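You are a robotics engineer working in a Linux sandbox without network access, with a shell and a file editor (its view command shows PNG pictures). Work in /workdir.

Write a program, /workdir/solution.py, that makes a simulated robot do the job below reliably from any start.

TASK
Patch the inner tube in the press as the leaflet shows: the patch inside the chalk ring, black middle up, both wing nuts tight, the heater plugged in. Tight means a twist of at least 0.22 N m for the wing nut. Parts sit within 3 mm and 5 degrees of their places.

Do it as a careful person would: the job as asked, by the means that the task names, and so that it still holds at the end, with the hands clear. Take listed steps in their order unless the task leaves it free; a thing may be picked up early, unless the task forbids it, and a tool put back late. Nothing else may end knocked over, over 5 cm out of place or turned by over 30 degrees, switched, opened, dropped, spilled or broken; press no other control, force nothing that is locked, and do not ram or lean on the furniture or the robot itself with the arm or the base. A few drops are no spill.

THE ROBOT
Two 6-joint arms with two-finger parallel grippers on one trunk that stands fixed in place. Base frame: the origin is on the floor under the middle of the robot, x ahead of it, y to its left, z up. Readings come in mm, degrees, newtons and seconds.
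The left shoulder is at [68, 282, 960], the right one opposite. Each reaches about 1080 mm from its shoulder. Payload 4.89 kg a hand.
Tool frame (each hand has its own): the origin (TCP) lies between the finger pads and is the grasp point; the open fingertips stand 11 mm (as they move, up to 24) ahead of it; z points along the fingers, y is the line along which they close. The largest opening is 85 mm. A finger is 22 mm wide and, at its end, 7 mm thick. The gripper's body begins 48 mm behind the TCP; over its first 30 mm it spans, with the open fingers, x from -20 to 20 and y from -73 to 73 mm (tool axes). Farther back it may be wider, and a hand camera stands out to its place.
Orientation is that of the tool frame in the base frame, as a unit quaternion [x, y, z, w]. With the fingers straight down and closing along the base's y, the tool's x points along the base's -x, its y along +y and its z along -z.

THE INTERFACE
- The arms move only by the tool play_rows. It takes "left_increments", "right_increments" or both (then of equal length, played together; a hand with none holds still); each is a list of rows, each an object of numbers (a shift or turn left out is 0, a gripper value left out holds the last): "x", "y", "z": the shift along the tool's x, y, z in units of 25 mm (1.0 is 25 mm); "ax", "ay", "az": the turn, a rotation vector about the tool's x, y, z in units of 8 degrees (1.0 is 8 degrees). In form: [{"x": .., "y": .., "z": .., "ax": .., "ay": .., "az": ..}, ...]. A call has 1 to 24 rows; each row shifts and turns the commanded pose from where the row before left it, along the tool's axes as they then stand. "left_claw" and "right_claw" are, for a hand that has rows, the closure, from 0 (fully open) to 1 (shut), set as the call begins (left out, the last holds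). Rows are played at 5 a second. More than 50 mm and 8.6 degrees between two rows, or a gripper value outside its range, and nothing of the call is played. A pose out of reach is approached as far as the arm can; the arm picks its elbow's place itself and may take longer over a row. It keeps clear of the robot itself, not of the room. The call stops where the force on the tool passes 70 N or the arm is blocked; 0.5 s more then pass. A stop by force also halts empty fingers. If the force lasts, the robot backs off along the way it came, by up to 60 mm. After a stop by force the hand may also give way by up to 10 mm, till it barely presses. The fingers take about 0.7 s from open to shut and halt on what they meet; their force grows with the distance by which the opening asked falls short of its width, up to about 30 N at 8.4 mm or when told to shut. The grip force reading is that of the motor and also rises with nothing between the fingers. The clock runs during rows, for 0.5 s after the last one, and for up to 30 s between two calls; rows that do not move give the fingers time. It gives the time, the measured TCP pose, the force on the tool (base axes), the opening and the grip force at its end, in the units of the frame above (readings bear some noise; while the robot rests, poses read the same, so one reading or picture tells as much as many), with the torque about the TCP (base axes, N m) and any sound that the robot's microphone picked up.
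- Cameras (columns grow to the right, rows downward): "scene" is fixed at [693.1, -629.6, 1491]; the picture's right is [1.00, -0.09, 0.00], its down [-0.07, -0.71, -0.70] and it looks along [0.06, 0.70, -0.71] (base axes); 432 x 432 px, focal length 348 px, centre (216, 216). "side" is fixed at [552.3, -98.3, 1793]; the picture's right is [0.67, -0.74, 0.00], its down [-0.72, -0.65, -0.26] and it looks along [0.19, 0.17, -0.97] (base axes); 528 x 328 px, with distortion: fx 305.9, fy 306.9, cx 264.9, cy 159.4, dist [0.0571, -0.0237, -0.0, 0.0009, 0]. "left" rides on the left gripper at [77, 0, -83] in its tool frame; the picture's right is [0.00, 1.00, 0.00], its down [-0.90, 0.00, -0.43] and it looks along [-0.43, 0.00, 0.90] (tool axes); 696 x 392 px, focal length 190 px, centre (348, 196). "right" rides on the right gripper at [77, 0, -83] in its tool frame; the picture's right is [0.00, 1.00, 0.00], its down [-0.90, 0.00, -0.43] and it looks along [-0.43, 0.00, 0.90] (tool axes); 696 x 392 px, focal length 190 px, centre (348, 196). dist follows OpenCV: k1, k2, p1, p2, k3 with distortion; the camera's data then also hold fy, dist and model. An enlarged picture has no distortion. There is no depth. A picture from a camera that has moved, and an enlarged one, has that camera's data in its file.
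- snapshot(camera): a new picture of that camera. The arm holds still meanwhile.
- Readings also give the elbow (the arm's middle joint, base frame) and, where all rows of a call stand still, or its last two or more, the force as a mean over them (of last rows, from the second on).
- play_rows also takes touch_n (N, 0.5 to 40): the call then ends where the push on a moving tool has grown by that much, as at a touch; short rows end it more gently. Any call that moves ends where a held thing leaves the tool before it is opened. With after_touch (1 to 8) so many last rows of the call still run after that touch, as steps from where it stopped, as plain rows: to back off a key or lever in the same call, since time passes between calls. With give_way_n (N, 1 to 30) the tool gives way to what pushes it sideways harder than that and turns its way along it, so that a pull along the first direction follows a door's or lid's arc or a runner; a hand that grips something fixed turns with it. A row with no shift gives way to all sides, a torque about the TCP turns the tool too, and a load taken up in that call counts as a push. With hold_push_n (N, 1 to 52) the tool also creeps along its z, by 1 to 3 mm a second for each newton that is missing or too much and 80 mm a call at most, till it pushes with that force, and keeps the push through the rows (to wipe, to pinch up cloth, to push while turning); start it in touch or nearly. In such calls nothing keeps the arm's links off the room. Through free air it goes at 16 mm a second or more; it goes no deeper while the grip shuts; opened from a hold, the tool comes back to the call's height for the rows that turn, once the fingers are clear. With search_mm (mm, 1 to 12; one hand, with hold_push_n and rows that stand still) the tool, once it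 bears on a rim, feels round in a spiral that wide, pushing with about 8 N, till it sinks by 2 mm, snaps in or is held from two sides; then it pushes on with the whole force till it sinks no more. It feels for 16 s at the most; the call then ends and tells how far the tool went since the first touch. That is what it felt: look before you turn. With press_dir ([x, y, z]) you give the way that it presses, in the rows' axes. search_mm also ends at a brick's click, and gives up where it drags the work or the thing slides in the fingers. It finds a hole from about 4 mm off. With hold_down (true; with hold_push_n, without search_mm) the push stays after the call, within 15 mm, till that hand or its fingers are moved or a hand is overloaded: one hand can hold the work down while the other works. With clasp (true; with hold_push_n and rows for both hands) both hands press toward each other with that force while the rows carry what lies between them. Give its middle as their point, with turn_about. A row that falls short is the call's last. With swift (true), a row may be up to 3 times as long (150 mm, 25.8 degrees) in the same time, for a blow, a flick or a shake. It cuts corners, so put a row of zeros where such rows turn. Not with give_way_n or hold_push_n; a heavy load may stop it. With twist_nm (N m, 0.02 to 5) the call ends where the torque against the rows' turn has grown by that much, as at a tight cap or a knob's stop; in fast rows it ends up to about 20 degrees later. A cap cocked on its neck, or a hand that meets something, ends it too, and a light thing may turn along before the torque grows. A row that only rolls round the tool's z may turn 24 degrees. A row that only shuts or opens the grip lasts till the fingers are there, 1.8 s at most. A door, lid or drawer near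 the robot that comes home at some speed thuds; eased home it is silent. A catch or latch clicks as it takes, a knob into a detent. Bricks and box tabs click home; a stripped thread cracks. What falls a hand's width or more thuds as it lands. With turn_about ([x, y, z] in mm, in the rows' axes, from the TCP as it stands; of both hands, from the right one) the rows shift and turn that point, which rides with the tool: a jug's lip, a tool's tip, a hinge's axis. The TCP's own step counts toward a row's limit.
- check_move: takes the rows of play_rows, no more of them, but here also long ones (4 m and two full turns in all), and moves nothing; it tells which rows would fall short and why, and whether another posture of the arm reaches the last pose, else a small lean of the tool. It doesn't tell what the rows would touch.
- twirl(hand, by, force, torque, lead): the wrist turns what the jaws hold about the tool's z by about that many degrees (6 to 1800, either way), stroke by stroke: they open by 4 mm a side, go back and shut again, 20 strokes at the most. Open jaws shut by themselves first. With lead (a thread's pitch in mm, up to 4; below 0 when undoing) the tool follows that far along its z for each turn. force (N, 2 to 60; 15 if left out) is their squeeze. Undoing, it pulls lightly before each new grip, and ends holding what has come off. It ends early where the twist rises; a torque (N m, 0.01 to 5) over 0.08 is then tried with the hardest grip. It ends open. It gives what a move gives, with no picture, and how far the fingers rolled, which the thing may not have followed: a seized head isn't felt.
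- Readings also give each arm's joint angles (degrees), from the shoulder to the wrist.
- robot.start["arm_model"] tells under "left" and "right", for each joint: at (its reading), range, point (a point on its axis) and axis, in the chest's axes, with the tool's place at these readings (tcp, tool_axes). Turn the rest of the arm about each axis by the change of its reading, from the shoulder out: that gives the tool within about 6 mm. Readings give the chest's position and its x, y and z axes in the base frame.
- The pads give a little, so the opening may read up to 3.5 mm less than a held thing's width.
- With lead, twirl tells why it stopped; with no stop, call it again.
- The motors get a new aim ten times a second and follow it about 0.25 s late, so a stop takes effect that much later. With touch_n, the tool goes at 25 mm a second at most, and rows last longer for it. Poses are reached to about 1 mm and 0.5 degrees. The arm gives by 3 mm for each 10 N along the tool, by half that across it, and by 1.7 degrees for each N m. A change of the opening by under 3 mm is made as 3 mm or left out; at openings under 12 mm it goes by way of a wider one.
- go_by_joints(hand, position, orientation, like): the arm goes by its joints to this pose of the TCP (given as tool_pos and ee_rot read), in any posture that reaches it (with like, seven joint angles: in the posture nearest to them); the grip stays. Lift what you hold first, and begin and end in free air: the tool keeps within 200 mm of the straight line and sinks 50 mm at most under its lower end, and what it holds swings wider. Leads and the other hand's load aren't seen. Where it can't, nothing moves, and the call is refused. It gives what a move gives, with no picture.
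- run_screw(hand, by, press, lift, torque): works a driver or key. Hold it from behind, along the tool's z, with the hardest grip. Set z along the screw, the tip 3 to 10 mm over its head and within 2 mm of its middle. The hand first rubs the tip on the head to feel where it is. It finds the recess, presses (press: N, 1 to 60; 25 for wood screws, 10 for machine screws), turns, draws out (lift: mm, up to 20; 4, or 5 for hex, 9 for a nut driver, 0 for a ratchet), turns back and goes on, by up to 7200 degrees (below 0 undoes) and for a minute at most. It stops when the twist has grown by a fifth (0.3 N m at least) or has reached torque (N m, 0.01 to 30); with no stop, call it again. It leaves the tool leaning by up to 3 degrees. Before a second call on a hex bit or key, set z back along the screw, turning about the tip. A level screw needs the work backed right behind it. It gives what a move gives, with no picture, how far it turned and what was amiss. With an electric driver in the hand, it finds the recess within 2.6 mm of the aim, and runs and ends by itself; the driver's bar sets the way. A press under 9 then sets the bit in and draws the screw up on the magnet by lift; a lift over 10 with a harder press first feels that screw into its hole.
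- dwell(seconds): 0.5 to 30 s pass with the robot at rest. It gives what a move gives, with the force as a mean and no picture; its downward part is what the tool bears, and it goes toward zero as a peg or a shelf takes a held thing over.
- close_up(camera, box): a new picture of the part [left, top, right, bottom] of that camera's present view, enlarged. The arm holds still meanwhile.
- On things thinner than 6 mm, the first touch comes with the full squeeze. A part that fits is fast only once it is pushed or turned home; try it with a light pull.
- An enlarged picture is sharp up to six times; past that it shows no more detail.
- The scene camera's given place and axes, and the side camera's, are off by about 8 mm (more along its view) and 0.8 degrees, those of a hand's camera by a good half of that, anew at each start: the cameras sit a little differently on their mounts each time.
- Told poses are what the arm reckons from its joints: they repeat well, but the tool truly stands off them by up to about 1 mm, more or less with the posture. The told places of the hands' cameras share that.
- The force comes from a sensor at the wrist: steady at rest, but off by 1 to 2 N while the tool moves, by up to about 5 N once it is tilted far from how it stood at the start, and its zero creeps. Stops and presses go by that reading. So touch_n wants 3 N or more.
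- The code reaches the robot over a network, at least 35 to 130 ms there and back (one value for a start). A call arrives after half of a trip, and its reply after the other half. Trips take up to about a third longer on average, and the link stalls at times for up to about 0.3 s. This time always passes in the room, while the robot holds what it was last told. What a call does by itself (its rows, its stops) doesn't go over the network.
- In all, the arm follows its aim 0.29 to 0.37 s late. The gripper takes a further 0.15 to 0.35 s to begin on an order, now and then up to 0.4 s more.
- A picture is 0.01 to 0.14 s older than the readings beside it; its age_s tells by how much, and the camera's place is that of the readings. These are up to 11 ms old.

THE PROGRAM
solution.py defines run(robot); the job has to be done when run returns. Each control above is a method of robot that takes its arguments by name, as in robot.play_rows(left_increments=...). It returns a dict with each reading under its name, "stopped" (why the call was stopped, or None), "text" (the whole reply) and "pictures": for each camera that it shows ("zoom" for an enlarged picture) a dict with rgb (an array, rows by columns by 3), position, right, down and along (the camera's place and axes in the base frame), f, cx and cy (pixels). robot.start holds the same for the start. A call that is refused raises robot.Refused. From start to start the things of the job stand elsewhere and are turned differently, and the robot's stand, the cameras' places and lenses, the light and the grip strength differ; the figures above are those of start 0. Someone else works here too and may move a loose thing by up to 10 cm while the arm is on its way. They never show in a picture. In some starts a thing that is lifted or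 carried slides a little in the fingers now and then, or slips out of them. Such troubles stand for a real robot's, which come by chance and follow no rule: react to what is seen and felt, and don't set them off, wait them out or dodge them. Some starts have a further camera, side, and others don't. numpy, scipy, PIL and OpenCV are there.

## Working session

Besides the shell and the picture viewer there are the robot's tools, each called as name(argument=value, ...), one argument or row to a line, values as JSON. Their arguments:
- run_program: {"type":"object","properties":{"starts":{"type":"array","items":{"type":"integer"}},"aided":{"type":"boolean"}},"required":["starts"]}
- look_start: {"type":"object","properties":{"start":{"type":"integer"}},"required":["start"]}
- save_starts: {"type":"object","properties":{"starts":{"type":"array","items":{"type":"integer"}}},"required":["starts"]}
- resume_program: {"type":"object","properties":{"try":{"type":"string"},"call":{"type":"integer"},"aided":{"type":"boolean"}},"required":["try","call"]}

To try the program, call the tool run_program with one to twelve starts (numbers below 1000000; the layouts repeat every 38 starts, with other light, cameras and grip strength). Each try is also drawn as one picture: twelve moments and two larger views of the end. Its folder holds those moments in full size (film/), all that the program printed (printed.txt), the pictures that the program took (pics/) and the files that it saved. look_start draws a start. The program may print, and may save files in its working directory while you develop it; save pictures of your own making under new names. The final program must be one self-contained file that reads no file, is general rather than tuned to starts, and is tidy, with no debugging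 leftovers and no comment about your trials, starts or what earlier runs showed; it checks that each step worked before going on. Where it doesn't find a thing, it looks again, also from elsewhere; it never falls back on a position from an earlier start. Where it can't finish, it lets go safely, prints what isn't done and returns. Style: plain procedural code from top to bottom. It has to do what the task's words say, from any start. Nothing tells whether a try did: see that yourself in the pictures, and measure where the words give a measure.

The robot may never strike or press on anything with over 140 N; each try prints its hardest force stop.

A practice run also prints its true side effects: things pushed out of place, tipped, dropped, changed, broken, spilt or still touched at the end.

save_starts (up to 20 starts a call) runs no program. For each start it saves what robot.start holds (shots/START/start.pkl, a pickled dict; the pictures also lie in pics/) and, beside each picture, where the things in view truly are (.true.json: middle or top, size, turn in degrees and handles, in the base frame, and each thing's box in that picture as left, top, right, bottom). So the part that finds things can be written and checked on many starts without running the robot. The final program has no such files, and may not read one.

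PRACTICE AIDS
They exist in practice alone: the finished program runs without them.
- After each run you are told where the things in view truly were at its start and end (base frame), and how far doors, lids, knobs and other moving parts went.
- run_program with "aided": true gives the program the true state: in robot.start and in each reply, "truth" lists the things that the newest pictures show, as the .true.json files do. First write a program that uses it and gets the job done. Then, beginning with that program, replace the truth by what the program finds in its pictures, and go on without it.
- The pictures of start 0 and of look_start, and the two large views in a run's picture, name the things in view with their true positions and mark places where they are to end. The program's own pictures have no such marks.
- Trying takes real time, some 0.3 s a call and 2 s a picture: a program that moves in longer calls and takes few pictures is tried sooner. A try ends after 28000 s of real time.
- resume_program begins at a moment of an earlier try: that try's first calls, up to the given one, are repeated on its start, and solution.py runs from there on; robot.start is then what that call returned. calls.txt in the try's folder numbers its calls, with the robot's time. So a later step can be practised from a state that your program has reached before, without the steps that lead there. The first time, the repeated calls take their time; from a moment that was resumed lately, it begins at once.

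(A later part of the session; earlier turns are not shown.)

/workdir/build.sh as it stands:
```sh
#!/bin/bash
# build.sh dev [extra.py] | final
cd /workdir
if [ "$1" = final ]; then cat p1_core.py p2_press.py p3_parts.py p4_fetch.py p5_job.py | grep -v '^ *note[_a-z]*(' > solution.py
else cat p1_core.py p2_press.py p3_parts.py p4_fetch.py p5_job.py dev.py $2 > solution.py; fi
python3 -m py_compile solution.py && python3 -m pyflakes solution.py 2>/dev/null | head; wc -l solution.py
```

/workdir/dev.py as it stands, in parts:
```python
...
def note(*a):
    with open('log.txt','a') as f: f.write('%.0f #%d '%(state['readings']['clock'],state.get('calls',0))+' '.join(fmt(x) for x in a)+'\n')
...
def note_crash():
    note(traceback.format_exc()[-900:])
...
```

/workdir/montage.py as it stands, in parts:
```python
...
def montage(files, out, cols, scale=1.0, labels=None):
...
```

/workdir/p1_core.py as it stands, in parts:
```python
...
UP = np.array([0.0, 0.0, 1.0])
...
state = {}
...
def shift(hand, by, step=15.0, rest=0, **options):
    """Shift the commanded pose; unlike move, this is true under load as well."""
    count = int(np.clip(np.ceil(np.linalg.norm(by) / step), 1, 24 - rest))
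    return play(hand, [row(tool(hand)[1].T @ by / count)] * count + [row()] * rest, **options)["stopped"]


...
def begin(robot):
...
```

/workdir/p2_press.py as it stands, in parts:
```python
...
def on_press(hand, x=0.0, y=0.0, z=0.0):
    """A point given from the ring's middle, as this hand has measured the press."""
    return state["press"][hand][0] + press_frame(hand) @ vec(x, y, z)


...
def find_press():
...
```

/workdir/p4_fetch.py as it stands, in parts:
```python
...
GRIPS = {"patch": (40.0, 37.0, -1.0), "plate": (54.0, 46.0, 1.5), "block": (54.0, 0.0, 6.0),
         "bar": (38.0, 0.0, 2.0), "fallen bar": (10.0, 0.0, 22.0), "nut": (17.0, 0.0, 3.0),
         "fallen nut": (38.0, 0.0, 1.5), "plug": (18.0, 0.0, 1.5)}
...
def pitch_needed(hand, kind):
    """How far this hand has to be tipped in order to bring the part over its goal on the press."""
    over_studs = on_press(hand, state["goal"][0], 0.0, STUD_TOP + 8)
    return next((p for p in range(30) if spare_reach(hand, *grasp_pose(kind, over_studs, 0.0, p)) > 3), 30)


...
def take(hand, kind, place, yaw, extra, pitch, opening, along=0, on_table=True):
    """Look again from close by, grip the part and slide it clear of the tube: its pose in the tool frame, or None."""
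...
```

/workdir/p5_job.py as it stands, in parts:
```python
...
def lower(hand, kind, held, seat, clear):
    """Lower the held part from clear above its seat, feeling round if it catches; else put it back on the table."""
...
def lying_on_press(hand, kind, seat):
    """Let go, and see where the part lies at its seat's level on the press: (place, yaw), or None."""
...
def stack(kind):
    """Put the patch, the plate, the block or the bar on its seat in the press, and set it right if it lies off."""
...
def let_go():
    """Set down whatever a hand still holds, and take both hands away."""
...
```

View /workdir/runs/087_start214/film.png

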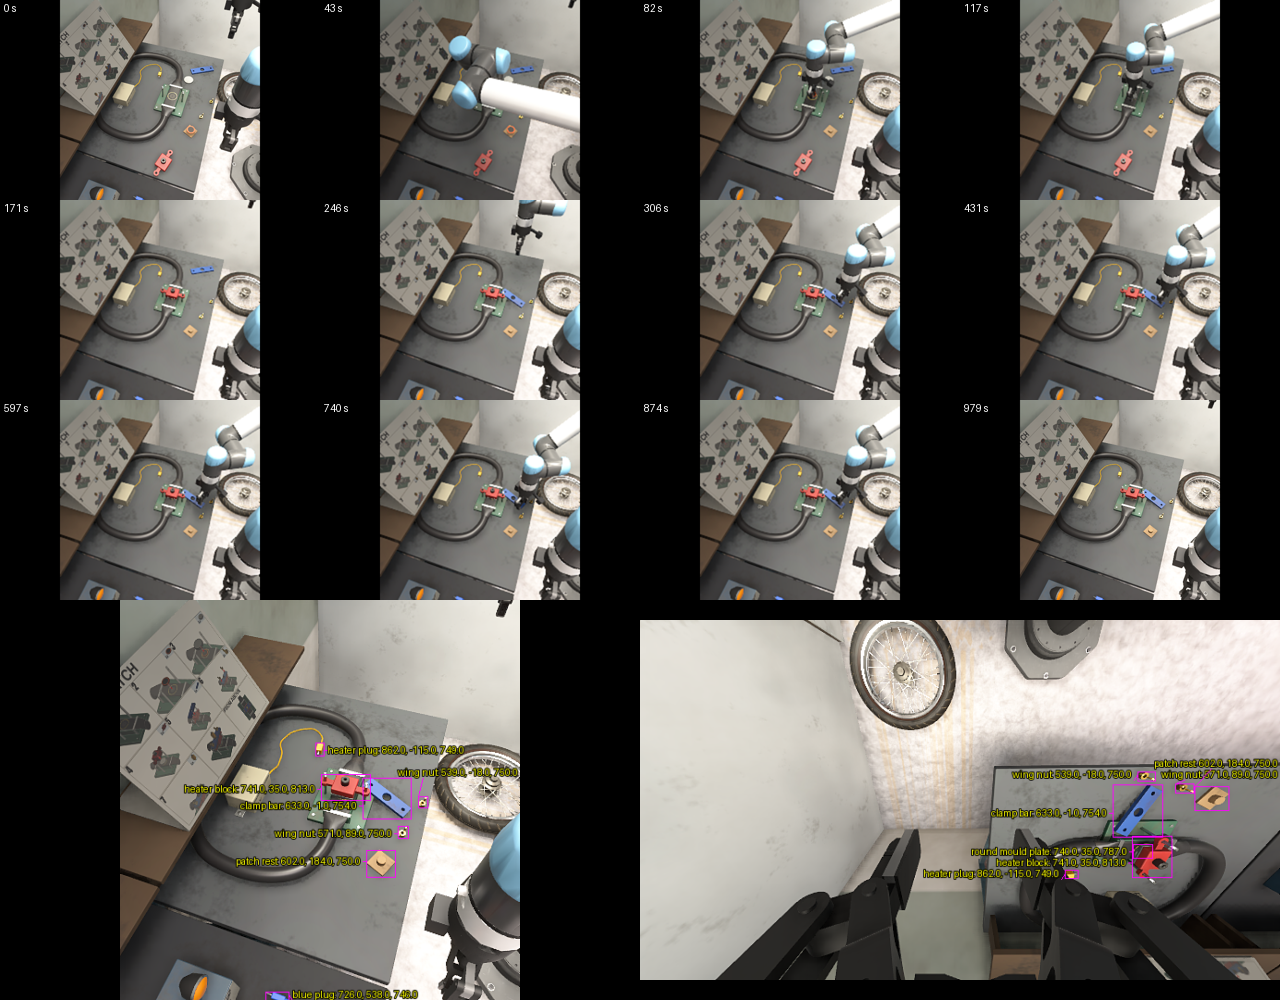

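```bash
cd /workdir && grep -vn "play_rows$\|close_up$\|snapshot$" runs/087_start218/calls.txt runs/087_start214/calls.txt | head; cat runs/087_start218/printed.txt | head; ls runs/087_start214/pics | grep png | tr '\n' ' '; echo; ls runs/087_start218/pics | grep png | tr '\n' ' '; cat montage.py; ls runs/087_start218/film
```

```text
000_left.png 000_right.png 000_scene.png 000_side.png 002_zoom.png 004_zoom.png 008_zoom.png 011_zoom.png 013_zoom.png 016_zoom.png 018_zoom.png 022_zoom.png 025_zoom.png 027_zoom.png 030_zoom.png 032_zoom.png 036_zoom.png 040_zoom.png 044_zoom.png 046_zoom.png 056_zoom.png 067_zoom.png 068_zoom.png 071_zoom.png 073_zoom.png 094_zoom.png 098_zoom.png 101_zoom.png 112_zoom.png 122_zoom.png 126_zoom.png 128_zoom.png 141_zoom.png 144_zoom.png 146_zoom.png 150_zoom.png 162_zoom.png 165_zoom.png 167_zoom.png 169_zoom.png 171_zoom.png 175_zoom.png 178_zoom.png 181_zoom.png 183_zoom.png 194_zoom.png 196_zoom.png 207_zoom.png 210_zoom.png 221_zoom.png 223_zoom.png 225_zoom.png 233_zoom.png 235_zoom.png 237_zoom.png 248_zoom.png 250_zoom.png 252_zoom.png 263_zoom.png 265_zoom.png 267_zoom.png 278_zoom.png 280_zoom.png 283_zoom.png 293_zoom.png 295_zoom.png 298_zoom.png 308_zoom.png 310_zoom.png 313_zoom.png 323_zoom.png 325_zoom.png 327_zoom.png 336_zoom.png 338_zoom.png 340_zoom.png 348_zoom.png 350_zoom.png 352_zoom.png 363_zoom.png 365_zoom.png 367_zoom.png 374_zoom.png 377_zoom.png 379_zoom.png 389_zoom.png 391_zoom.png 393_zoom.png 401_zoom.png 403_zoom.png 414_zoom.png 416_zoom.png 418_zoom.png 428_zoom.png 430_zoom.png 441_zoom.png 443_zoom.png 445_zoom.png 455_zoom.png 458_zoom.png 468_zoom.png 470_zoom.png 472_zoom.png 483_zoom.png 485_zoom.png 487_zoom.png 497_zoom.png 499_zoom.png 510_zoom.png 512_zoom.png 522_zoom.png 524_zoom.png 526_zoom.png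 529_zoom.png 538_zoom.png 540_zoom.png 547_zoom.png 549_zoom.png 
000_left.png 000_right.png 000_scene.png 000_side.png 002_zoom.png 004_zoom.png 008_zoom.png 011_zoom.png 013_zoom.png 016_zoom.png 018_zoom.png 022_zoom.png 025_zoom.png 027_zoom.png 030_zoom.png 032_zoom.png 036_zoom.png 040_zoom.png 044_zoom.png 046_zoom.png 056_zoom.png 067_zoom.png 068_zoom.png 070_zoom.png 085_zoom.png 086_zoom.png 088_zoom.png 097_zoom.png 108_zoom.png 109_zoom.png 111_zoom.png 114_zoom.png 131_zoom.png 134_zoom.png 136_zoom.png 138_zoom.png 141_zoom.png 151_zoom.png 161_zoom.png 164_zoom.png 166_zoom.png 176_zoom.png 186_zoom.png 189_zoom.png 191_zoom.png 201_zoom.png 277_zoom.png 279_zoom.png 282_zoom.png 292_zoom.png 491_zoom.png 493_zoom.png 497_zoom.png 507_zoom.png 512_zoom.png 536_zoom.png import sys, numpy as np
from PIL import Image, ImageDraw
def montage(files, out, cols, scale=1.0, labels=None):
    ims=[Image.open(f).convert('RGB') if isinstance(f,str) else Image.fromarray(f) for f in files]
    w=int(max(i.width for i in ims)*scale); h=int(max(i.height for i in ims)*scale)
    rows=(len(ims)+cols-1)//cols
    M=Image.new('RGB',(w*cols,h*rows))
    for k,i in enumerate(ims):
        i=i.resize((int(i.width*scale),int(i.height*scale)),Image.LANCZOS)
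        d=ImageDraw.Draw(i); d.text((3,3),str(labels[k]) if labels else str(k),fill=(255,255,0))
        M.paste(i,((k%cols)*w,(k//cols)*h))
    M.save(out)
00_0s.png
01_41s.png
02_67s.png
03_101s.png
04_126s.png
05_182s.png
06_238s.png
07_329s.png
08_415s.png
09_577s.png
10_674s.png
11_771s.png
```

```bash
cd /workdir && python3 - <<'E'
from montage import montage
ids=[146,150,162,165,167,169,171,175,178,181,183,194,196,207,210,221]
montage(['runs/087_start214/pics/%03d_zoom.png'%i for i in ids],'m1.png',4,0.5,ids)
ids=[56,67,68,70,85,86,88,97,108,109,111,114,131,134,136,138,141,151,161,164]
montage(['runs/087_start218/pics/%03d_zoom.png'%i for i in ids],'m2.png',4,0.5,ids)
E
sed -n 125,175p runs/087_start214/calls.txt | tr '\n' ';'
```

```text
125 224.1 s play_rows;126 225.0 s play_rows;127 228.3 s play_rows;128 229.8 s play_rows;129 231.9 s play_rows;130 233.4 s play_rows;131 234.9 s play_rows;132 242.0 s play_rows;133 242.2 s close_up;134 246.1 s play_rows;135 246.2 s close_up;136 249.2 s play_rows;137 249.3 s close_up;138 252.4 s play_rows;139 252.5 s close_up;140 256.9 s play_rows;141 257.0 s close_up;142 259.4 s play_rows;143 261.7 s play_rows;144 261.8 s close_up;145 267.4 s play_rows;146 270.9 s play_rows;147 271.0 s close_up;148 274.2 s play_rows;149 274.3 s close_up;150 278.5 s play_rows;151 278.7 s close_up;152 279.9 s play_rows;153 280.8 s play_rows;154 281.7 s play_rows;155 282.6 s play_rows;156 285.9 s play_rows;157 288.0 s play_rows;158 289.5 s play_rows;159 291.0 s play_rows;160 297.4 s play_rows;161 297.4 s close_up;162 301.6 s play_rows;163 301.7 s close_up;164 302.9 s play_rows;165 303.8 s play_rows;166 304.8 s play_rows;167 305.7 s play_rows;168 309.0 s play_rows;169 311.0 s play_rows;170 312.3 s play_rows;171 313.9 s play_rows;172 321.0 s play_rows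;173 321.1 s close_up;174 325.1 s play_rows;175 325.2 s close_up;
```

View /workdir/m1.png

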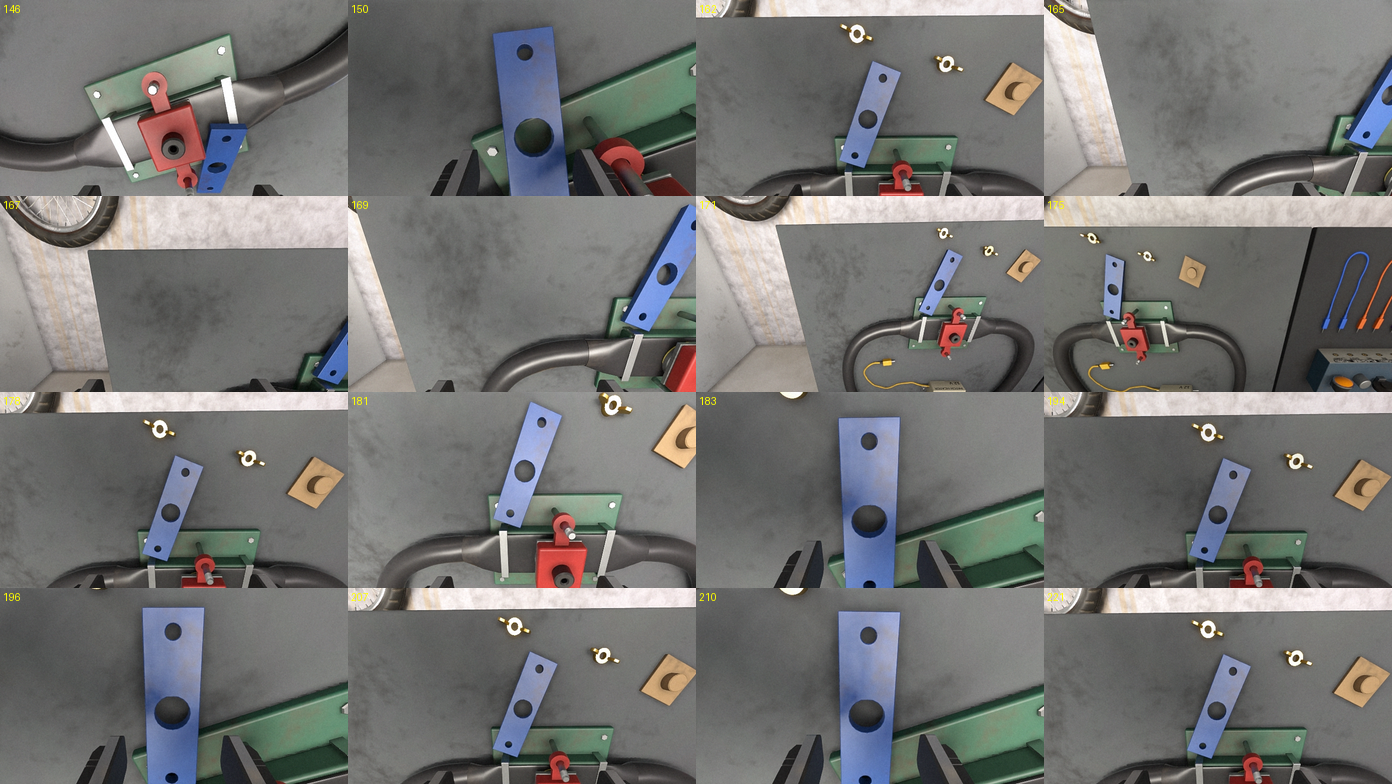

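View /workdir/m2.png

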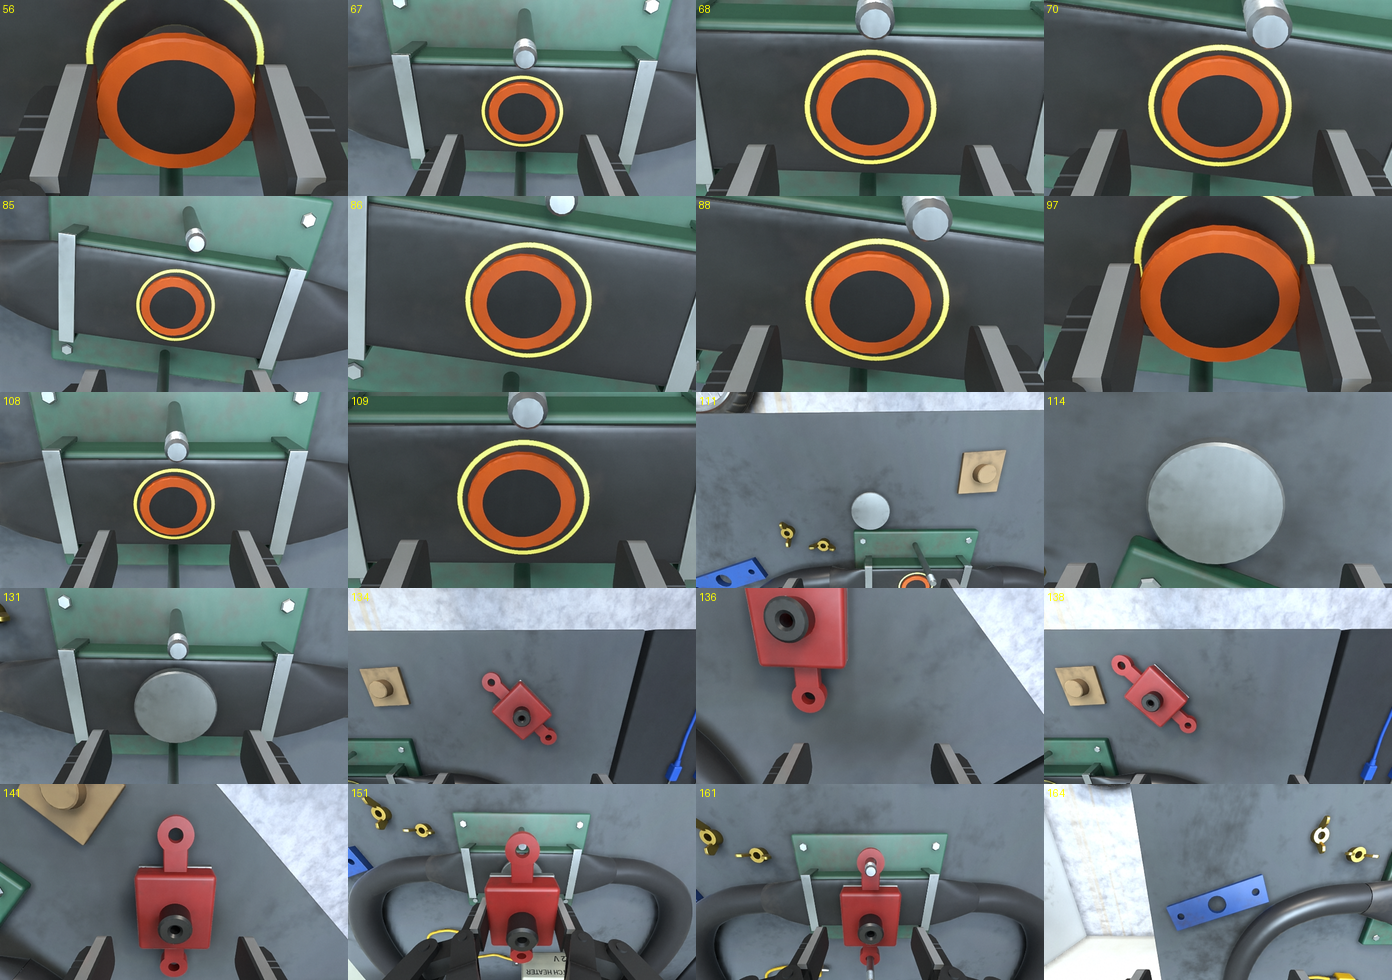

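```bash
cd /workdir && cat t_replay.py; sed -n 1,40p dev.py; cat runs/087_start218/calls.txt | sed -n 50,100p | tr '\n' ';'; ls runs/087_start218; cat runs/087_start218/pics/070_zoom.json
```

```text
# rebuild the program's state after find_press from a run's saved pictures
from rv import *
import rv
d,start=sys.argv[1],sys.argv[2]
files=sorted(glob.glob(d+'/pics/*zoom.png'),key=lambda f:int(os.path.basename(f).split('_')[0]))
def pic(f):
    p=json.load(open(f[:-3]+'json')); p['rgb']=np.array(Image.open(f).convert('RGB')); return p
class Fake:
    start=pickle.load(open(f'shots/{start}/start.pkl','rb')); k=0
    def play_rows(s,**a):
        out={'stopped':None,'text':''}
        for h in HANDS:
            if h+'_increments' in a:
                p,A=tool(h)
                for r in a[h+'_increments']:
                    p=p+A@vec(r['x'],r['y'],r['z'])*25; A=A@turn(vec(r['ax'],r['ay'],r['az'])*8)
                out[h+'_tool_pos']=p; out[h+'_ee_rot']=Rot.from_matrix(A).as_quat()
        return out
    def close_up(s,**a):
        s.k+=1; return {'pictures':{'zoom':pic(files[s.k-1])}}
R=Fake(); begin(R); rv.note=lambda *a:print(*a) if a[0]=='calibrate' else None
find_press(); print(state['press'],R.k)
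state['done']=['patch','plate','block','bar']
state['nuts']=[dict(hand='right',end=1,height=BAR_TOP+0.8,wings=59.0,turned=2100.0)]
state['goal']=vec(-54,0,NUT_START+8)
pickle.dump({k:v for k,v in state.items() if k not in('robot','readings','survey')},open('state_155.pkl','wb'))
# in-hand fits
for n in (330,340,348,356,364):
    p=pic(f'{d}/pics/{n}_zoom.png'); v=camera_of('right',p); m=state['camera']['right']
    axes=v['told'][1]@m['axes'].T; at=v['told'][0]-axes@m['place']
    print(n,'tool',at-on_press('right',-54,0,NUT_START),yaw_and_lean(axes))
print()
def fits(freez,chain):
    held0=None;out=[]
    for n in (340,348,356,364):
        p=pic(f'{d}/pics/{n}_zoom.png'); v=camera_of('right',p); m=state['camera']['right']
        axes=v['told'][1]@m['axes'].T; at=v['told'][0]-axes@m['place']
        if held0 is None: held0=held=(axes.T@(on_press('right',-54,0,NUT_START+8)-at)*[0,0,1],axes.T@press_frame('right'))
        h=held if chain else held0
        place,frame=at+axes@h[0],axes@h[1]
        pads,best=at+axes[:,2]*(finger_reach(16.8)-3),(0.3,place,frame)
        for pitch in (0,-12,12,-25,25):
            t=turn(axes[:,1]*pitch); f=fit('nut',v,pads+t@(place-pads),t@frame,vec(6,1,freez,1,10,10))
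            best=f if f[0]>best[0]+0.05 else best
        held=axes.T@(best[1]-at),axes.T@best[2]
        out.append('%.2f %s %s'%(best[0],held[0],Rot.from_matrix(held0[1].T@held[1]).as_rotvec(degrees=True).round(0)))
    print(freez,chain,*out,sep=' | ')
for fz in (1.5,0.5,0.2):
    for chain in (True,False): fits(fz,chain)

import pickle, traceback, os
np.set_printoptions(precision=2,suppress=True,linewidth=200)
NAMES={'patch':'rubber patch','plate':'mould plate','block':'heater block','bar':'clamp bar','nut':'wing nut','plug':'heater plug'}
HALF={'patch':1.5,'plate':4,'block':22,'bar':5,'nut':10,'plug':25}
def fmt(v):
    if isinstance(v,(float,np.floating)): return '%.2f'%v
    if isinstance(v,np.ndarray): return '['+' '.join(('%.2f' if abs(x)<3 else '%.1f')%x for x in v.ravel())+']'
    if isinstance(v,(list,tuple)): return '('+' '.join(fmt(x) for x in v)+')'
    return str(v)
def note(*a):
    with open('log.txt','a') as f: f.write('%.0f #%d '%(state['readings']['clock'],state.get('calls',0))+' '.join(fmt(x) for x in a)+'\n')
def note_truth(kind,ref):
    if 'truth' not in state['readings']: return
    for cam in (state.get('last_hand','right'),'scene'):
        T=[t for t in call('snapshot',camera=cam)['truth'] if NAMES[kind] in t['name']]
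        if T: break
    if not T: return note('  truth',kind,'unseen')
    t=min(T,key=lambda t:np.linalg.norm(np.array(t['centre'])-ref))
    note('  truth',kind,np.array(t['centre'])-UP*HALF[kind]-ref,'yaw',t.get('yaw'),'tilt',t.get('tilt'))
def note_trace(v): state.setdefault("trace",[]).append(v)
_call=call
def call(name,**k):
    state['calls']=state.get('calls',0)+1
    r=_call(name,**k)
    if name=='close_up': state['last_hand']=k['camera']
    if 'sound' in r['text'].lower() or 'heard' in r['text'].lower() or 'microphone' in r['text'].lower():
        note('  SOUND',[l for l in r['text'].split('\n') if any(w in l.lower() for w in('sound','heard','microphone'))][0][:150])
    return r
_look=look
def look(hand,points,most=6.0):
    v=_look(hand,points,most); v['n']=state['calls']
    with open('views.pkl','ab') as f: pickle.dump(dict({k:x for k,x in v.items() if k not in('rgb','hidden')},grey=state['grey'][hand],hand=hand,tool=tool(hand),truth=state['readings'].get('truth')),f)
    return v
_fit=fit
def fit(kind,view,place,axes,freedom,*a,**k):
    r=_fit(kind,view,place,axes,freedom,*a,**k)
    with open('fits.pkl','ab') as f: pickle.dump(dict(kind=kind,n=view.get('n'),start=(place,axes),freedom=freedom,result=r),f)
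    return r
def save_state(tag):
50 80.2 s play_rows;51 82.4 s play_rows;52 83.8 s play_rows;53 85.5 s play_rows;54 85.5 s close_up;55 85.7 s close_up;56 88.0 s play_rows;57 88.0 s close_up;58 88.9 s play_rows;59 89.8 s play_rows;60 90.6 s play_rows;61 91.5 s play_rows;62 93.5 s play_rows;63 94.6 s play_rows;64 95.9 s play_rows;65 96.9 s play_rows;66 98.1 s play_rows;67 99.0 s play_rows;68 100.6 s play_rows;69 100.7 s close_up;70 100.9 s close_up;71 102.8 s play_rows;72 102.8 s close_up;73 103.8 s play_rows;74 104.6 s play_rows;75 105.4 s play_rows;76 106.3 s play_rows;77 108.3 s play_rows;78 109.6 s play_rows;79 110.8 s play_rows;80 110.9 s close_up;81 112.0 s play_rows;82 112.9 s play_rows;83 113.7 s play_rows;84 114.6 s play_rows;85 115.6 s play_rows;86 118.0 s play_rows;87 119.3 s play_rows;88 120.9 s play_rows;89 121.0 s close_up;90 121.2 s close_up;91 123.5 s play_rows;92 123.6 s close_up;93 126.5 s play_rows;94 126.5 s close_up;95 127.4 s play_rows;96 128.3 s play_rows;97 129.1 s play_rows;98 130.0 s play_rows;99 133.2 s play_rows;100 134.7 s play_rows;calls.txt
film
film.png
pics
printed.txt
solution.py
{"position": [613.8, 24.0, 909.4], "right": [-0.1515, 0.9884, 0.0021], "down": [0.8927, 0.136, 0.4296], "along": [0.4243, 0.0669, -0.903], "f": 854.0, "cx": 343.5, "cy": 103.6, "age_s": 0.045}
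```

```bash
cd /workdir && tail -n 62 runs/087_start218/calls.txt | tr '\n' ';'; echo; tail -n 62 runs/087_start217/calls.txt | tr '\n' ';'; ./build.sh dev
```

```text
426 677.0 s play_rows;427 678.3 s play_rows;428 679.5 s play_rows;429 680.8 s play_rows;430 682.0 s play_rows;431 683.3 s play_rows;432 684.7 s play_rows;433 686.0 s play_rows;434 687.4 s play_rows;435 688.6 s play_rows;436 690.1 s play_rows;437 691.3 s play_rows;438 692.8 s play_rows;439 694.2 s play_rows;440 695.0 s play_rows;441 700.9 s play_rows;442 701.0 s close_up;443 703.8 s play_rows;444 703.9 s close_up;445 710.2 s play_rows;446 711.2 s play_rows;447 711.3 s close_up;448 712.2 s play_rows;449 713.0 s play_rows;450 713.9 s play_rows;451 717.3 s play_rows;452 718.8 s play_rows;453 720.0 s play_rows;454 725.5 s play_rows;455 726.5 s play_rows;456 730.2 s play_rows;457 730.2 s close_up;458 731.3 s play_rows;459 732.5 s play_rows;460 734.6 s play_rows;461 735.7 s play_rows;462 735.7 s close_up;463 736.8 s play_rows;464 737.6 s play_rows;465 738.7 s play_rows;466 739.5 s play_rows;467 740.8 s play_rows;468 742.9 s play_rows;469 744.2 s play_rows;470 745.4 s play_rows;471 746.6 s play_rows;472 747.9 s play_rows;473 749.2 s play_rows;474 750.4 s play_rows;475 751.7 s play_rows;476 752.9 s play_rows;477 754.1 s play_rows;478 755.4 s play_rows;479 756.6 s play_rows;480 757.9 s play_rows;481 759.1 s play_rows;482 760.5 s play_rows;483 761.8 s play_rows;484 763.8 s play_rows;485 763.9 s close_up;486 767.4 s play_rows;487 770.8 s play_rows;
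374 611.1 s play_rows;375 612.4 s play_rows;376 613.8 s play_rows;377 615.0 s play_rows;378 616.4 s play_rows;379 617.7 s play_rows;380 619.1 s play_rows;381 620.5 s play_rows;382 621.3 s play_rows;383 627.4 s play_rows;384 627.5 s close_up;385 630.0 s play_rows;386 630.0 s close_up;387 633.2 s play_rows;388 633.2 s close_up;389 639.4 s play_rows;390 640.2 s play_rows;391 640.2 s close_up;392 641.1 s play_rows;393 642.0 s play_rows;394 642.8 s play_rows;395 643.6 s play_rows;396 646.9 s play_rows;397 648.1 s play_rows;398 649.7 s play_rows;399 655.1 s play_rows;400 656.2 s play_rows;401 660.2 s play_rows;402 660.3 s close_up;403 661.4 s play_rows;404 662.2 s play_rows;405 663.4 s play_rows;406 665.4 s play_rows;407 666.5 s play_rows;408 666.5 s close_up;409 667.6 s play_rows;410 668.4 s play_rows;411 669.3 s play_rows;412 670.1 s play_rows;413 671.3 s play_rows;414 673.9 s play_rows;415 675.1 s play_rows;416 676.3 s play_rows;417 677.6 s play_rows;418 678.8 s play_rows;419 680.2 s play_rows;420 681.5 s play_rows;421 682.7 s play_rows;422 683.9 s play_rows;423 685.1 s play_rows;424 686.4 s play_rows;425 687.6 s play_rows;426 688.8 s play_rows;427 690.1 s play_rows;428 691.3 s play_rows;429 692.5 s play_rows;430 694.1 s play_rows;431 696.0 s play_rows;432 698.0 s play_rows;433 698.1 s close_up;434 701.2 s play_rows;435 705.1 s play_rows;1622 solution.py
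```

run_program(
  starts=[214,218],
)

```text
start 214: the program ran to its end; ended at 757 s after 429 calls; force stops 0; side effects: none; picture: runs/088_start214/film.png
truly, at the start (base frame, mm): rubber patch middle [602.0, 184.0, 761.0], turned -115.0 degrees; round mould plate middle [691.0, -131.0, 744.0], turned 161.0 degrees; heater block middle [678.0, 373.0, 762.0], turned 164.0 degrees; clamp bar middle [633.0, -232.0, 745.0], turned -60.0 degrees; wing nut middle [571.0, 89.0, 750.0], turned -113.0 degrees; wing nut middle [539.0, -18.0, 750.0], turned -111.0 degrees; heater plug middle [862.0, -115.0, 749.0], turned 97.0 degrees; patch rest middle [602.0, 184.0, 750.0], turned -115.0 degrees; blue lead middle [629.0, 561.0, 743.0]
truly, at the end (base frame, mm): rubber patch middle [740.0, 35.0, 781.0], turned -153.0 degrees; round mould plate middle [740.0, 35.0, 787.0], turned 150.0 degrees; heater block middle [740.0, 35.0, 813.0], turned 90.0 degrees; clamp bar middle [740.0, 35.0, 822.0], turned 90.0 degrees; wing nut middle [686.0, 35.0, 837.0], turned 167.0 degrees; wing nut middle [794.0, 35.0, 837.0], turned 159.0 degrees; heater plug middle [740.0, 35.0, 848.0], turned 0.0 degrees; blue lead middle [629.0, 561.0, 743.0]; orange lead middle [629.0, 659.0, 743.0]; blue plug middle [726.0, 538.0, 746.0], turned -90.0 degrees; blue plug middle [726.0, 584.0, 746.0], turned -90.0 degrees; patch rest middle [602.0, 184.0, 750.0], turned -115.0 degrees

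start 218: the program ran to its end; ended at 725 s after 441 calls; force stops 0; side effects: none; picture: runs/088_start218/film.png
truly, at the start (base frame, mm): rubber patch middle [538.0, 110.0, 761.0], turned -87.0 degrees; round mould plate middle [587.0, -30.0, 744.0], turned -20.0 degrees; heater block middle [567.0, 292.0, 762.0], turned -45.0 degrees; clamp bar middle [703.0, -272.0, 745.0], turned 19.0 degrees; wing nut middle [618.0, -151.0, 750.0], turned 5.0 degrees; wing nut middle [639.0, -101.0, 750.0], turned -95.0 degrees; heater plug middle [833.0, -61.0, 749.0], turned 84.0 degrees; patch rest middle [538.0, 110.0, 750.0], turned -87.0 degrees
truly, at the end (base frame, mm): rubber patch middle [689.0, 35.0, 781.0], turned -125.0 degrees; round mould plate middle [691.0, 34.0, 787.0], turned -44.0 degrees; heater block middle [691.0, 35.0, 813.0], turned -90.0 degrees; clamp bar middle [690.0, 35.0, 822.0], turned 90.0 degrees; wing nut middle [744.0, 35.0, 837.0], turned -22.0 degrees; wing nut middle [636.0, 35.0, 837.0], turned 167.0 degrees; heater plug middle [691.0, 35.0, 848.0], turned 0.0 degrees; blue lead middle [579.0, 561.0, 743.0]; blue plug middle [676.0, 538.0, 746.0], turned -90.0 degrees; orange lead middle [579.0, 659.0, 743.0]; blue plug middle [676.0, 584.0, 746.0], turned -90.0 degrees; orange plug middle [676.0, 636.0, 746.0], turned -90.0 degrees
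```

```bash
cd /workdir && cat > solution.py <<'E'
def run(robot):
    s=robot.start
    print({k:s[k] for k in s if k.startswith(('right_tool','right_wrist','right_grip','left_tool','left_wrist_f','stopped'))})
E
```

```text
(no output)
```

resume_program(
  try="087_start218",
  call=68,
)

```text
start 218: the program ran to its end; ended at 101 s after 0 calls; force stops 1, the hardest at 70 N; side effects: none; picture: runs/089_start218/film.png
truly, at the start (base frame, mm): rubber patch middle [538.0, 110.0, 761.0], turned -87.0 degrees; round mould plate middle [587.0, -30.0, 744.0], turned -20.0 degrees; heater block middle [567.0, 292.0, 762.0], turned -45.0 degrees; clamp bar middle [703.0, -272.0, 745.0], turned 19.0 degrees; wing nut middle [618.0, -151.0, 750.0], turned 5.0 degrees; wing nut middle [639.0, -101.0, 750.0], turned -95.0 degrees; heater plug middle [833.0, -61.0, 749.0], turned 84.0 degrees; patch rest middle [538.0, 110.0, 750.0], turned -87.0 degrees
truly, at the end (base frame, mm): rubber patch middle [690.0, 33.0, 781.0], turned -123.0 degrees; round mould plate middle [587.0, -30.0, 744.0], turned -20.0 degrees; heater block middle [567.0, 292.0, 762.0], turned -45.0 degrees; clamp bar middle [703.0, -272.0, 745.0], turned 19.0 degrees; wing nut middle [618.0, -151.0, 750.0], turned 5.0 degrees; wing nut middle [639.0, -101.0, 750.0], turned -95.0 degrees; heater plug middle [833.0, -61.0, 749.0], turned 84.0 degrees; patch rest middle [538.0, 110.0, 750.0], turned -87.0 degrees; punctured inner tube middle [903.0, 35.0, 760.0]; heater lead middle [897.0, -90.0, 744.0]; leaflet middle [1044.0, 35.0, 1033.0], turned -90.0 degrees; blue lead middle [579.0, 561.0, 743.0]; blue plug middle [676.0, 538.0, 746.0], turned -90.0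 degrees; orange lead middle [579.0, 659.0, 743.0]; blue plug middle [676.0, 584.0, 746.0], turned -90.0 degrees; orange plug middle [676.0, 636.0, 746.0], turned -90.0 degrees
{'stopped': None, 'left_tool_pos': [479.3, 449.3, 1079.4], 'left_wrist_force': [-0.1, 0.1, 0.5], 'right_tool_pos': [688.7, 35.0, 881.0], 'right_wrist_force': [0.2, 0.4, -1.0], 'right_wrist_torque': [-0.07, 0.04, 0.0], 'right_gripper_width': 54.1, 'right_gripper_force': 0.2}
```

resume_program(
  try="087_start218",
  call=160,
)

```text
start 218: the program ran to its end; ended at 241 s after 0 calls; force stops 0; side effects: none; picture: runs/090_start218/film.png
truly, at the start (base frame, mm): rubber patch middle [538.0, 110.0, 761.0], turned -87.0 degrees; round mould plate middle [587.0, -30.0, 744.0], turned -20.0 degrees; heater block middle [567.0, 292.0, 762.0], turned -45.0 degrees; clamp bar middle [703.0, -272.0, 745.0], turned 19.0 degrees; wing nut middle [618.0, -151.0, 750.0], turned 5.0 degrees; wing nut middle [639.0, -101.0, 750.0], turned -95.0 degrees; heater plug middle [833.0, -61.0, 749.0], turned 84.0 degrees; patch rest middle [538.0, 110.0, 750.0], turned -87.0 degrees
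truly, at the end (base frame, mm): rubber patch middle [690.0, 34.0, 781.0], turned -130.0 degrees; round mould plate middle [691.0, 35.0, 787.0], turned -43.0 degrees; heater block middle [691.0, 35.0, 813.0], turned -90.0 degrees; clamp bar middle [690.0, 35.0, 822.0], turned 90.0 degrees; wing nut middle [618.0, -151.0, 750.0], turned 5.0 degrees; wing nut middle [639.0, -101.0, 750.0], turned -95.0 degrees; heater plug middle [833.0, -61.0, 749.0], turned 84.0 degrees; patch rest middle [538.0, 110.0, 750.0], turned -87.0 degrees; heater lead middle [897.0, -90.0, 744.0]; punctured inner tube middle [903.0, 35.0, 760.0]; blue lead middle [579.0, 561.0, 743.0]; blue plug middle [676.0, 538.0, 746.0], turned -90.0 degrees; orange lead middle [579.0, 659.0, 743.0]; blue plug middle [676.0, 584.0, 746.0], turned -90.0 degrees; orange plug middle [676.0, 636.0, 746.0], turned -90.0 degrees
{'stopped': None, 'left_tool_pos': [479.4, 449.3, 1079.3], 'left_wrist_force': [-0.5, 0.5, -0.4], 'right_tool_pos': [617.8, -150.0, 817.7], 'right_wrist_force': [0.3, 0.8, -0.7], 'right_wrist_torque': [-0.13, 0.05, 0.01], 'right_gripper_width': 30.9, 'right_gripper_force': 0.2}
```

resume_program(
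  try="087_start218",
  call=62,
)

```text
start 218: the program ran to its end; ended at 94 s after 0 calls; force stops 0; side effects: none; picture: runs/091_start218/film.png
truly, at the start (base frame, mm): rubber patch middle [538.0, 110.0, 761.0], turned -87.0 degrees; round mould plate middle [587.0, -30.0, 744.0], turned -20.0 degrees; heater block middle [567.0, 292.0, 762.0], turned -45.0 degrees; clamp bar middle [703.0, -272.0, 745.0], turned 19.0 degrees; wing nut middle [618.0, -151.0, 750.0], turned 5.0 degrees; wing nut middle [639.0, -101.0, 750.0], turned -95.0 degrees; heater plug middle [833.0, -61.0, 749.0], turned 84.0 degrees; patch rest middle [538.0, 110.0, 750.0], turned -87.0 degrees
truly, at the end (base frame, mm): rubber patch middle [689.0, 35.0, 781.0], turned -125.0 degrees; round mould plate middle [587.0, -30.0, 744.0], turned -20.0 degrees; heater block middle [567.0, 292.0, 762.0], turned -45.0 degrees; clamp bar middle [703.0, -272.0, 745.0], turned 19.0 degrees; wing nut middle [618.0, -151.0, 750.0], turned 5.0 degrees; wing nut middle [639.0, -101.0, 750.0], turned -95.0 degrees; heater plug middle [833.0, -61.0, 749.0], turned 84.0 degrees; patch rest middle [538.0, 110.0, 750.0], turned -87.0 degrees; punctured inner tube middle [903.0, 35.0, 760.0]; heater lead middle [897.0, -90.0, 744.0]; blue lead middle [579.0, 561.0, 743.0]; leaflet middle [1044.0, 35.0, 1033.0], turned -90.0 degrees; blue plug middle [676.0, 538.0, 746.0], turned -90.0 degrees; orange lead middle [579.0, 659.0, 743.0]; blue plug middle [676.0, 584.0, 746.0], turned -90.0 degrees; orange plug middle [676.0, 636.0, 746.0], turned -90.0 degrees
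{'stopped': None, 'left_tool_pos': [479.4, 449.4, 1079.3], 'left_wrist_force': [0.1, 0.1, 0.2], 'right_tool_pos': [688.4, 35.6, 802.0], 'right_wrist_force': [0.5, 1.0, -0.3], 'right_wrist_torque': [-0.16, 0.07, 0.0], 'right_gripper_width': 54.1, 'right_gripper_force': 0.0}
```

resume_program(
  try="087_start218",
  call=64,
)

```text
start 218: the program ran to its end; ended at 96 s after 0 calls; force stops 1, the hardest at 70 N; side effects: none; picture: runs/092_start218/film.png
truly, at the start (base frame, mm): rubber patch middle [538.0, 110.0, 761.0], turned -87.0 degrees; round mould plate middle [587.0, -30.0, 744.0], turned -20.0 degrees; heater block middle [567.0, 292.0, 762.0], turned -45.0 degrees; clamp bar middle [703.0, -272.0, 745.0], turned 19.0 degrees; wing nut middle [618.0, -151.0, 750.0], turned 5.0 degrees; wing nut middle [639.0, -101.0, 750.0], turned -95.0 degrees; heater plug middle [833.0, -61.0, 749.0], turned 84.0 degrees; patch rest middle [538.0, 110.0, 750.0], turned -87.0 degrees
truly, at the end (base frame, mm): rubber patch middle [690.0, 33.0, 781.0], turned -123.0 degrees; round mould plate middle [587.0, -30.0, 744.0], turned -20.0 degrees; heater block middle [567.0, 292.0, 762.0], turned -45.0 degrees; clamp bar middle [703.0, -272.0, 745.0], turned 19.0 degrees; wing nut middle [618.0, -151.0, 750.0], turned 5.0 degrees; wing nut middle [639.0, -101.0, 750.0], turned -95.0 degrees; heater plug middle [833.0, -61.0, 749.0], turned 84.0 degrees; patch rest middle [538.0, 110.0, 750.0], turned -87.0 degrees; punctured inner tube middle [903.0, 35.0, 760.0]; heater lead middle [897.0, -90.0, 744.0]; blue lead middle [579.0, 561.0, 743.0]; leaflet middle [1044.0, 35.0, 1033.0], turned -90.0 degrees; blue plug middle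 [676.0, 538.0, 746.0], turned -90.0 degrees; orange lead middle [579.0, 659.0, 743.0]; blue plug middle [676.0, 584.0, 746.0], turned -90.0 degrees; orange plug middle [676.0, 636.0, 746.0], turned -90.0 degrees
{'stopped': None, 'left_tool_pos': [479.4, 449.3, 1079.4], 'left_wrist_force': [0.2, 0.1, 0.2], 'right_tool_pos': [688.7, 35.2, 804.2], 'right_wrist_force': [0.2, 0.7, 0.0], 'right_wrist_torque': [-0.11, 0.04, 0.0], 'right_gripper_width': 54.1, 'right_gripper_force': 0.2}
```

resume_program(
  try="087_start218",
  call=65,
)

```text
start 218: the program ran to its end; ended at 97 s after 0 calls; force stops 1, the hardest at 70 N; side effects: none; picture: runs/093_start218/film.png
truly, at the start (base frame, mm): rubber patch middle [538.0, 110.0, 761.0], turned -87.0 degrees; round mould plate middle [587.0, -30.0, 744.0], turned -20.0 degrees; heater block middle [567.0, 292.0, 762.0], turned -45.0 degrees; clamp bar middle [703.0, -272.0, 745.0], turned 19.0 degrees; wing nut middle [618.0, -151.0, 750.0], turned 5.0 degrees; wing nut middle [639.0, -101.0, 750.0], turned -95.0 degrees; heater plug middle [833.0, -61.0, 749.0], turned 84.0 degrees; patch rest middle [538.0, 110.0, 750.0], turned -87.0 degrees
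truly, at the end (base frame, mm): rubber patch middle [690.0, 33.0, 781.0], turned -123.0 degrees; round mould plate middle [587.0, -30.0, 744.0], turned -20.0 degrees; heater block middle [567.0, 292.0, 762.0], turned -45.0 degrees; clamp bar middle [703.0, -272.0, 745.0], turned 19.0 degrees; wing nut middle [618.0, -151.0, 750.0], turned 5.0 degrees; wing nut middle [639.0, -101.0, 750.0], turned -95.0 degrees; heater plug middle [833.0, -61.0, 749.0], turned 84.0 degrees; patch rest middle [538.0, 110.0, 750.0], turned -87.0 degrees; punctured inner tube middle [903.0, 35.0, 760.0]; heater lead middle [897.0, -90.0, 744.0]; blue lead middle [579.0, 561.0, 743.0]; leaflet middle [1044.0, 35.0, 1033.0], turned -90.0 degrees; blue plug middle [676.0, 538.0, 746.0], turned -90.0 degrees; orange lead middle [579.0, 659.0, 743.0]; blue plug middle [676.0, 584.0, 746.0], turned -90.0 degrees; orange plug middle [676.0, 636.0, 746.0], turned -90.0 degrees
{'stopped': None, 'left_tool_pos': [479.4, 449.4, 1079.3], 'left_wrist_force': [0.2, 0.2, 0.5], 'right_tool_pos': [689.1, 35.5, 829.4], 'right_wrist_force': [0.2, 0.7, -0.7], 'right_wrist_torque': [-0.1, 0.01, 0.0], 'right_gripper_width': 54.1, 'right_gripper_force': 0.0}
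```

```bash
cd /workdir; cat > x_h.py <<'E'

def run(robot):
    begin(robot)
    try:
        find_press()
        stack("patch")
        hand="right"; seat=on_press(hand)
        lying=lying_on_press(hand,"patch",seat)
        for h in (-0.3,0.3,0.8,1.3)*3:
            GRIPS["patch"]=(40.0,37.0,h)
            note('HEIGHT',h)
            held=take(hand,"patch",*lying,0,pitch_needed(hand,"patch"),54,on_table=False)
            note('   stop',state['readings']['stopped'])
            shift(hand,UP*16,rest=1)
            if held is not None: lower(hand,"patch",held,seat,16.0)
            lying=lying_on_press(hand,"patch",seat)
        note('ALLDONE')
    except Exception: note_crash()
    let_go()
E
./build.sh dev x_h.py
```

```text
1641 solution.py
```

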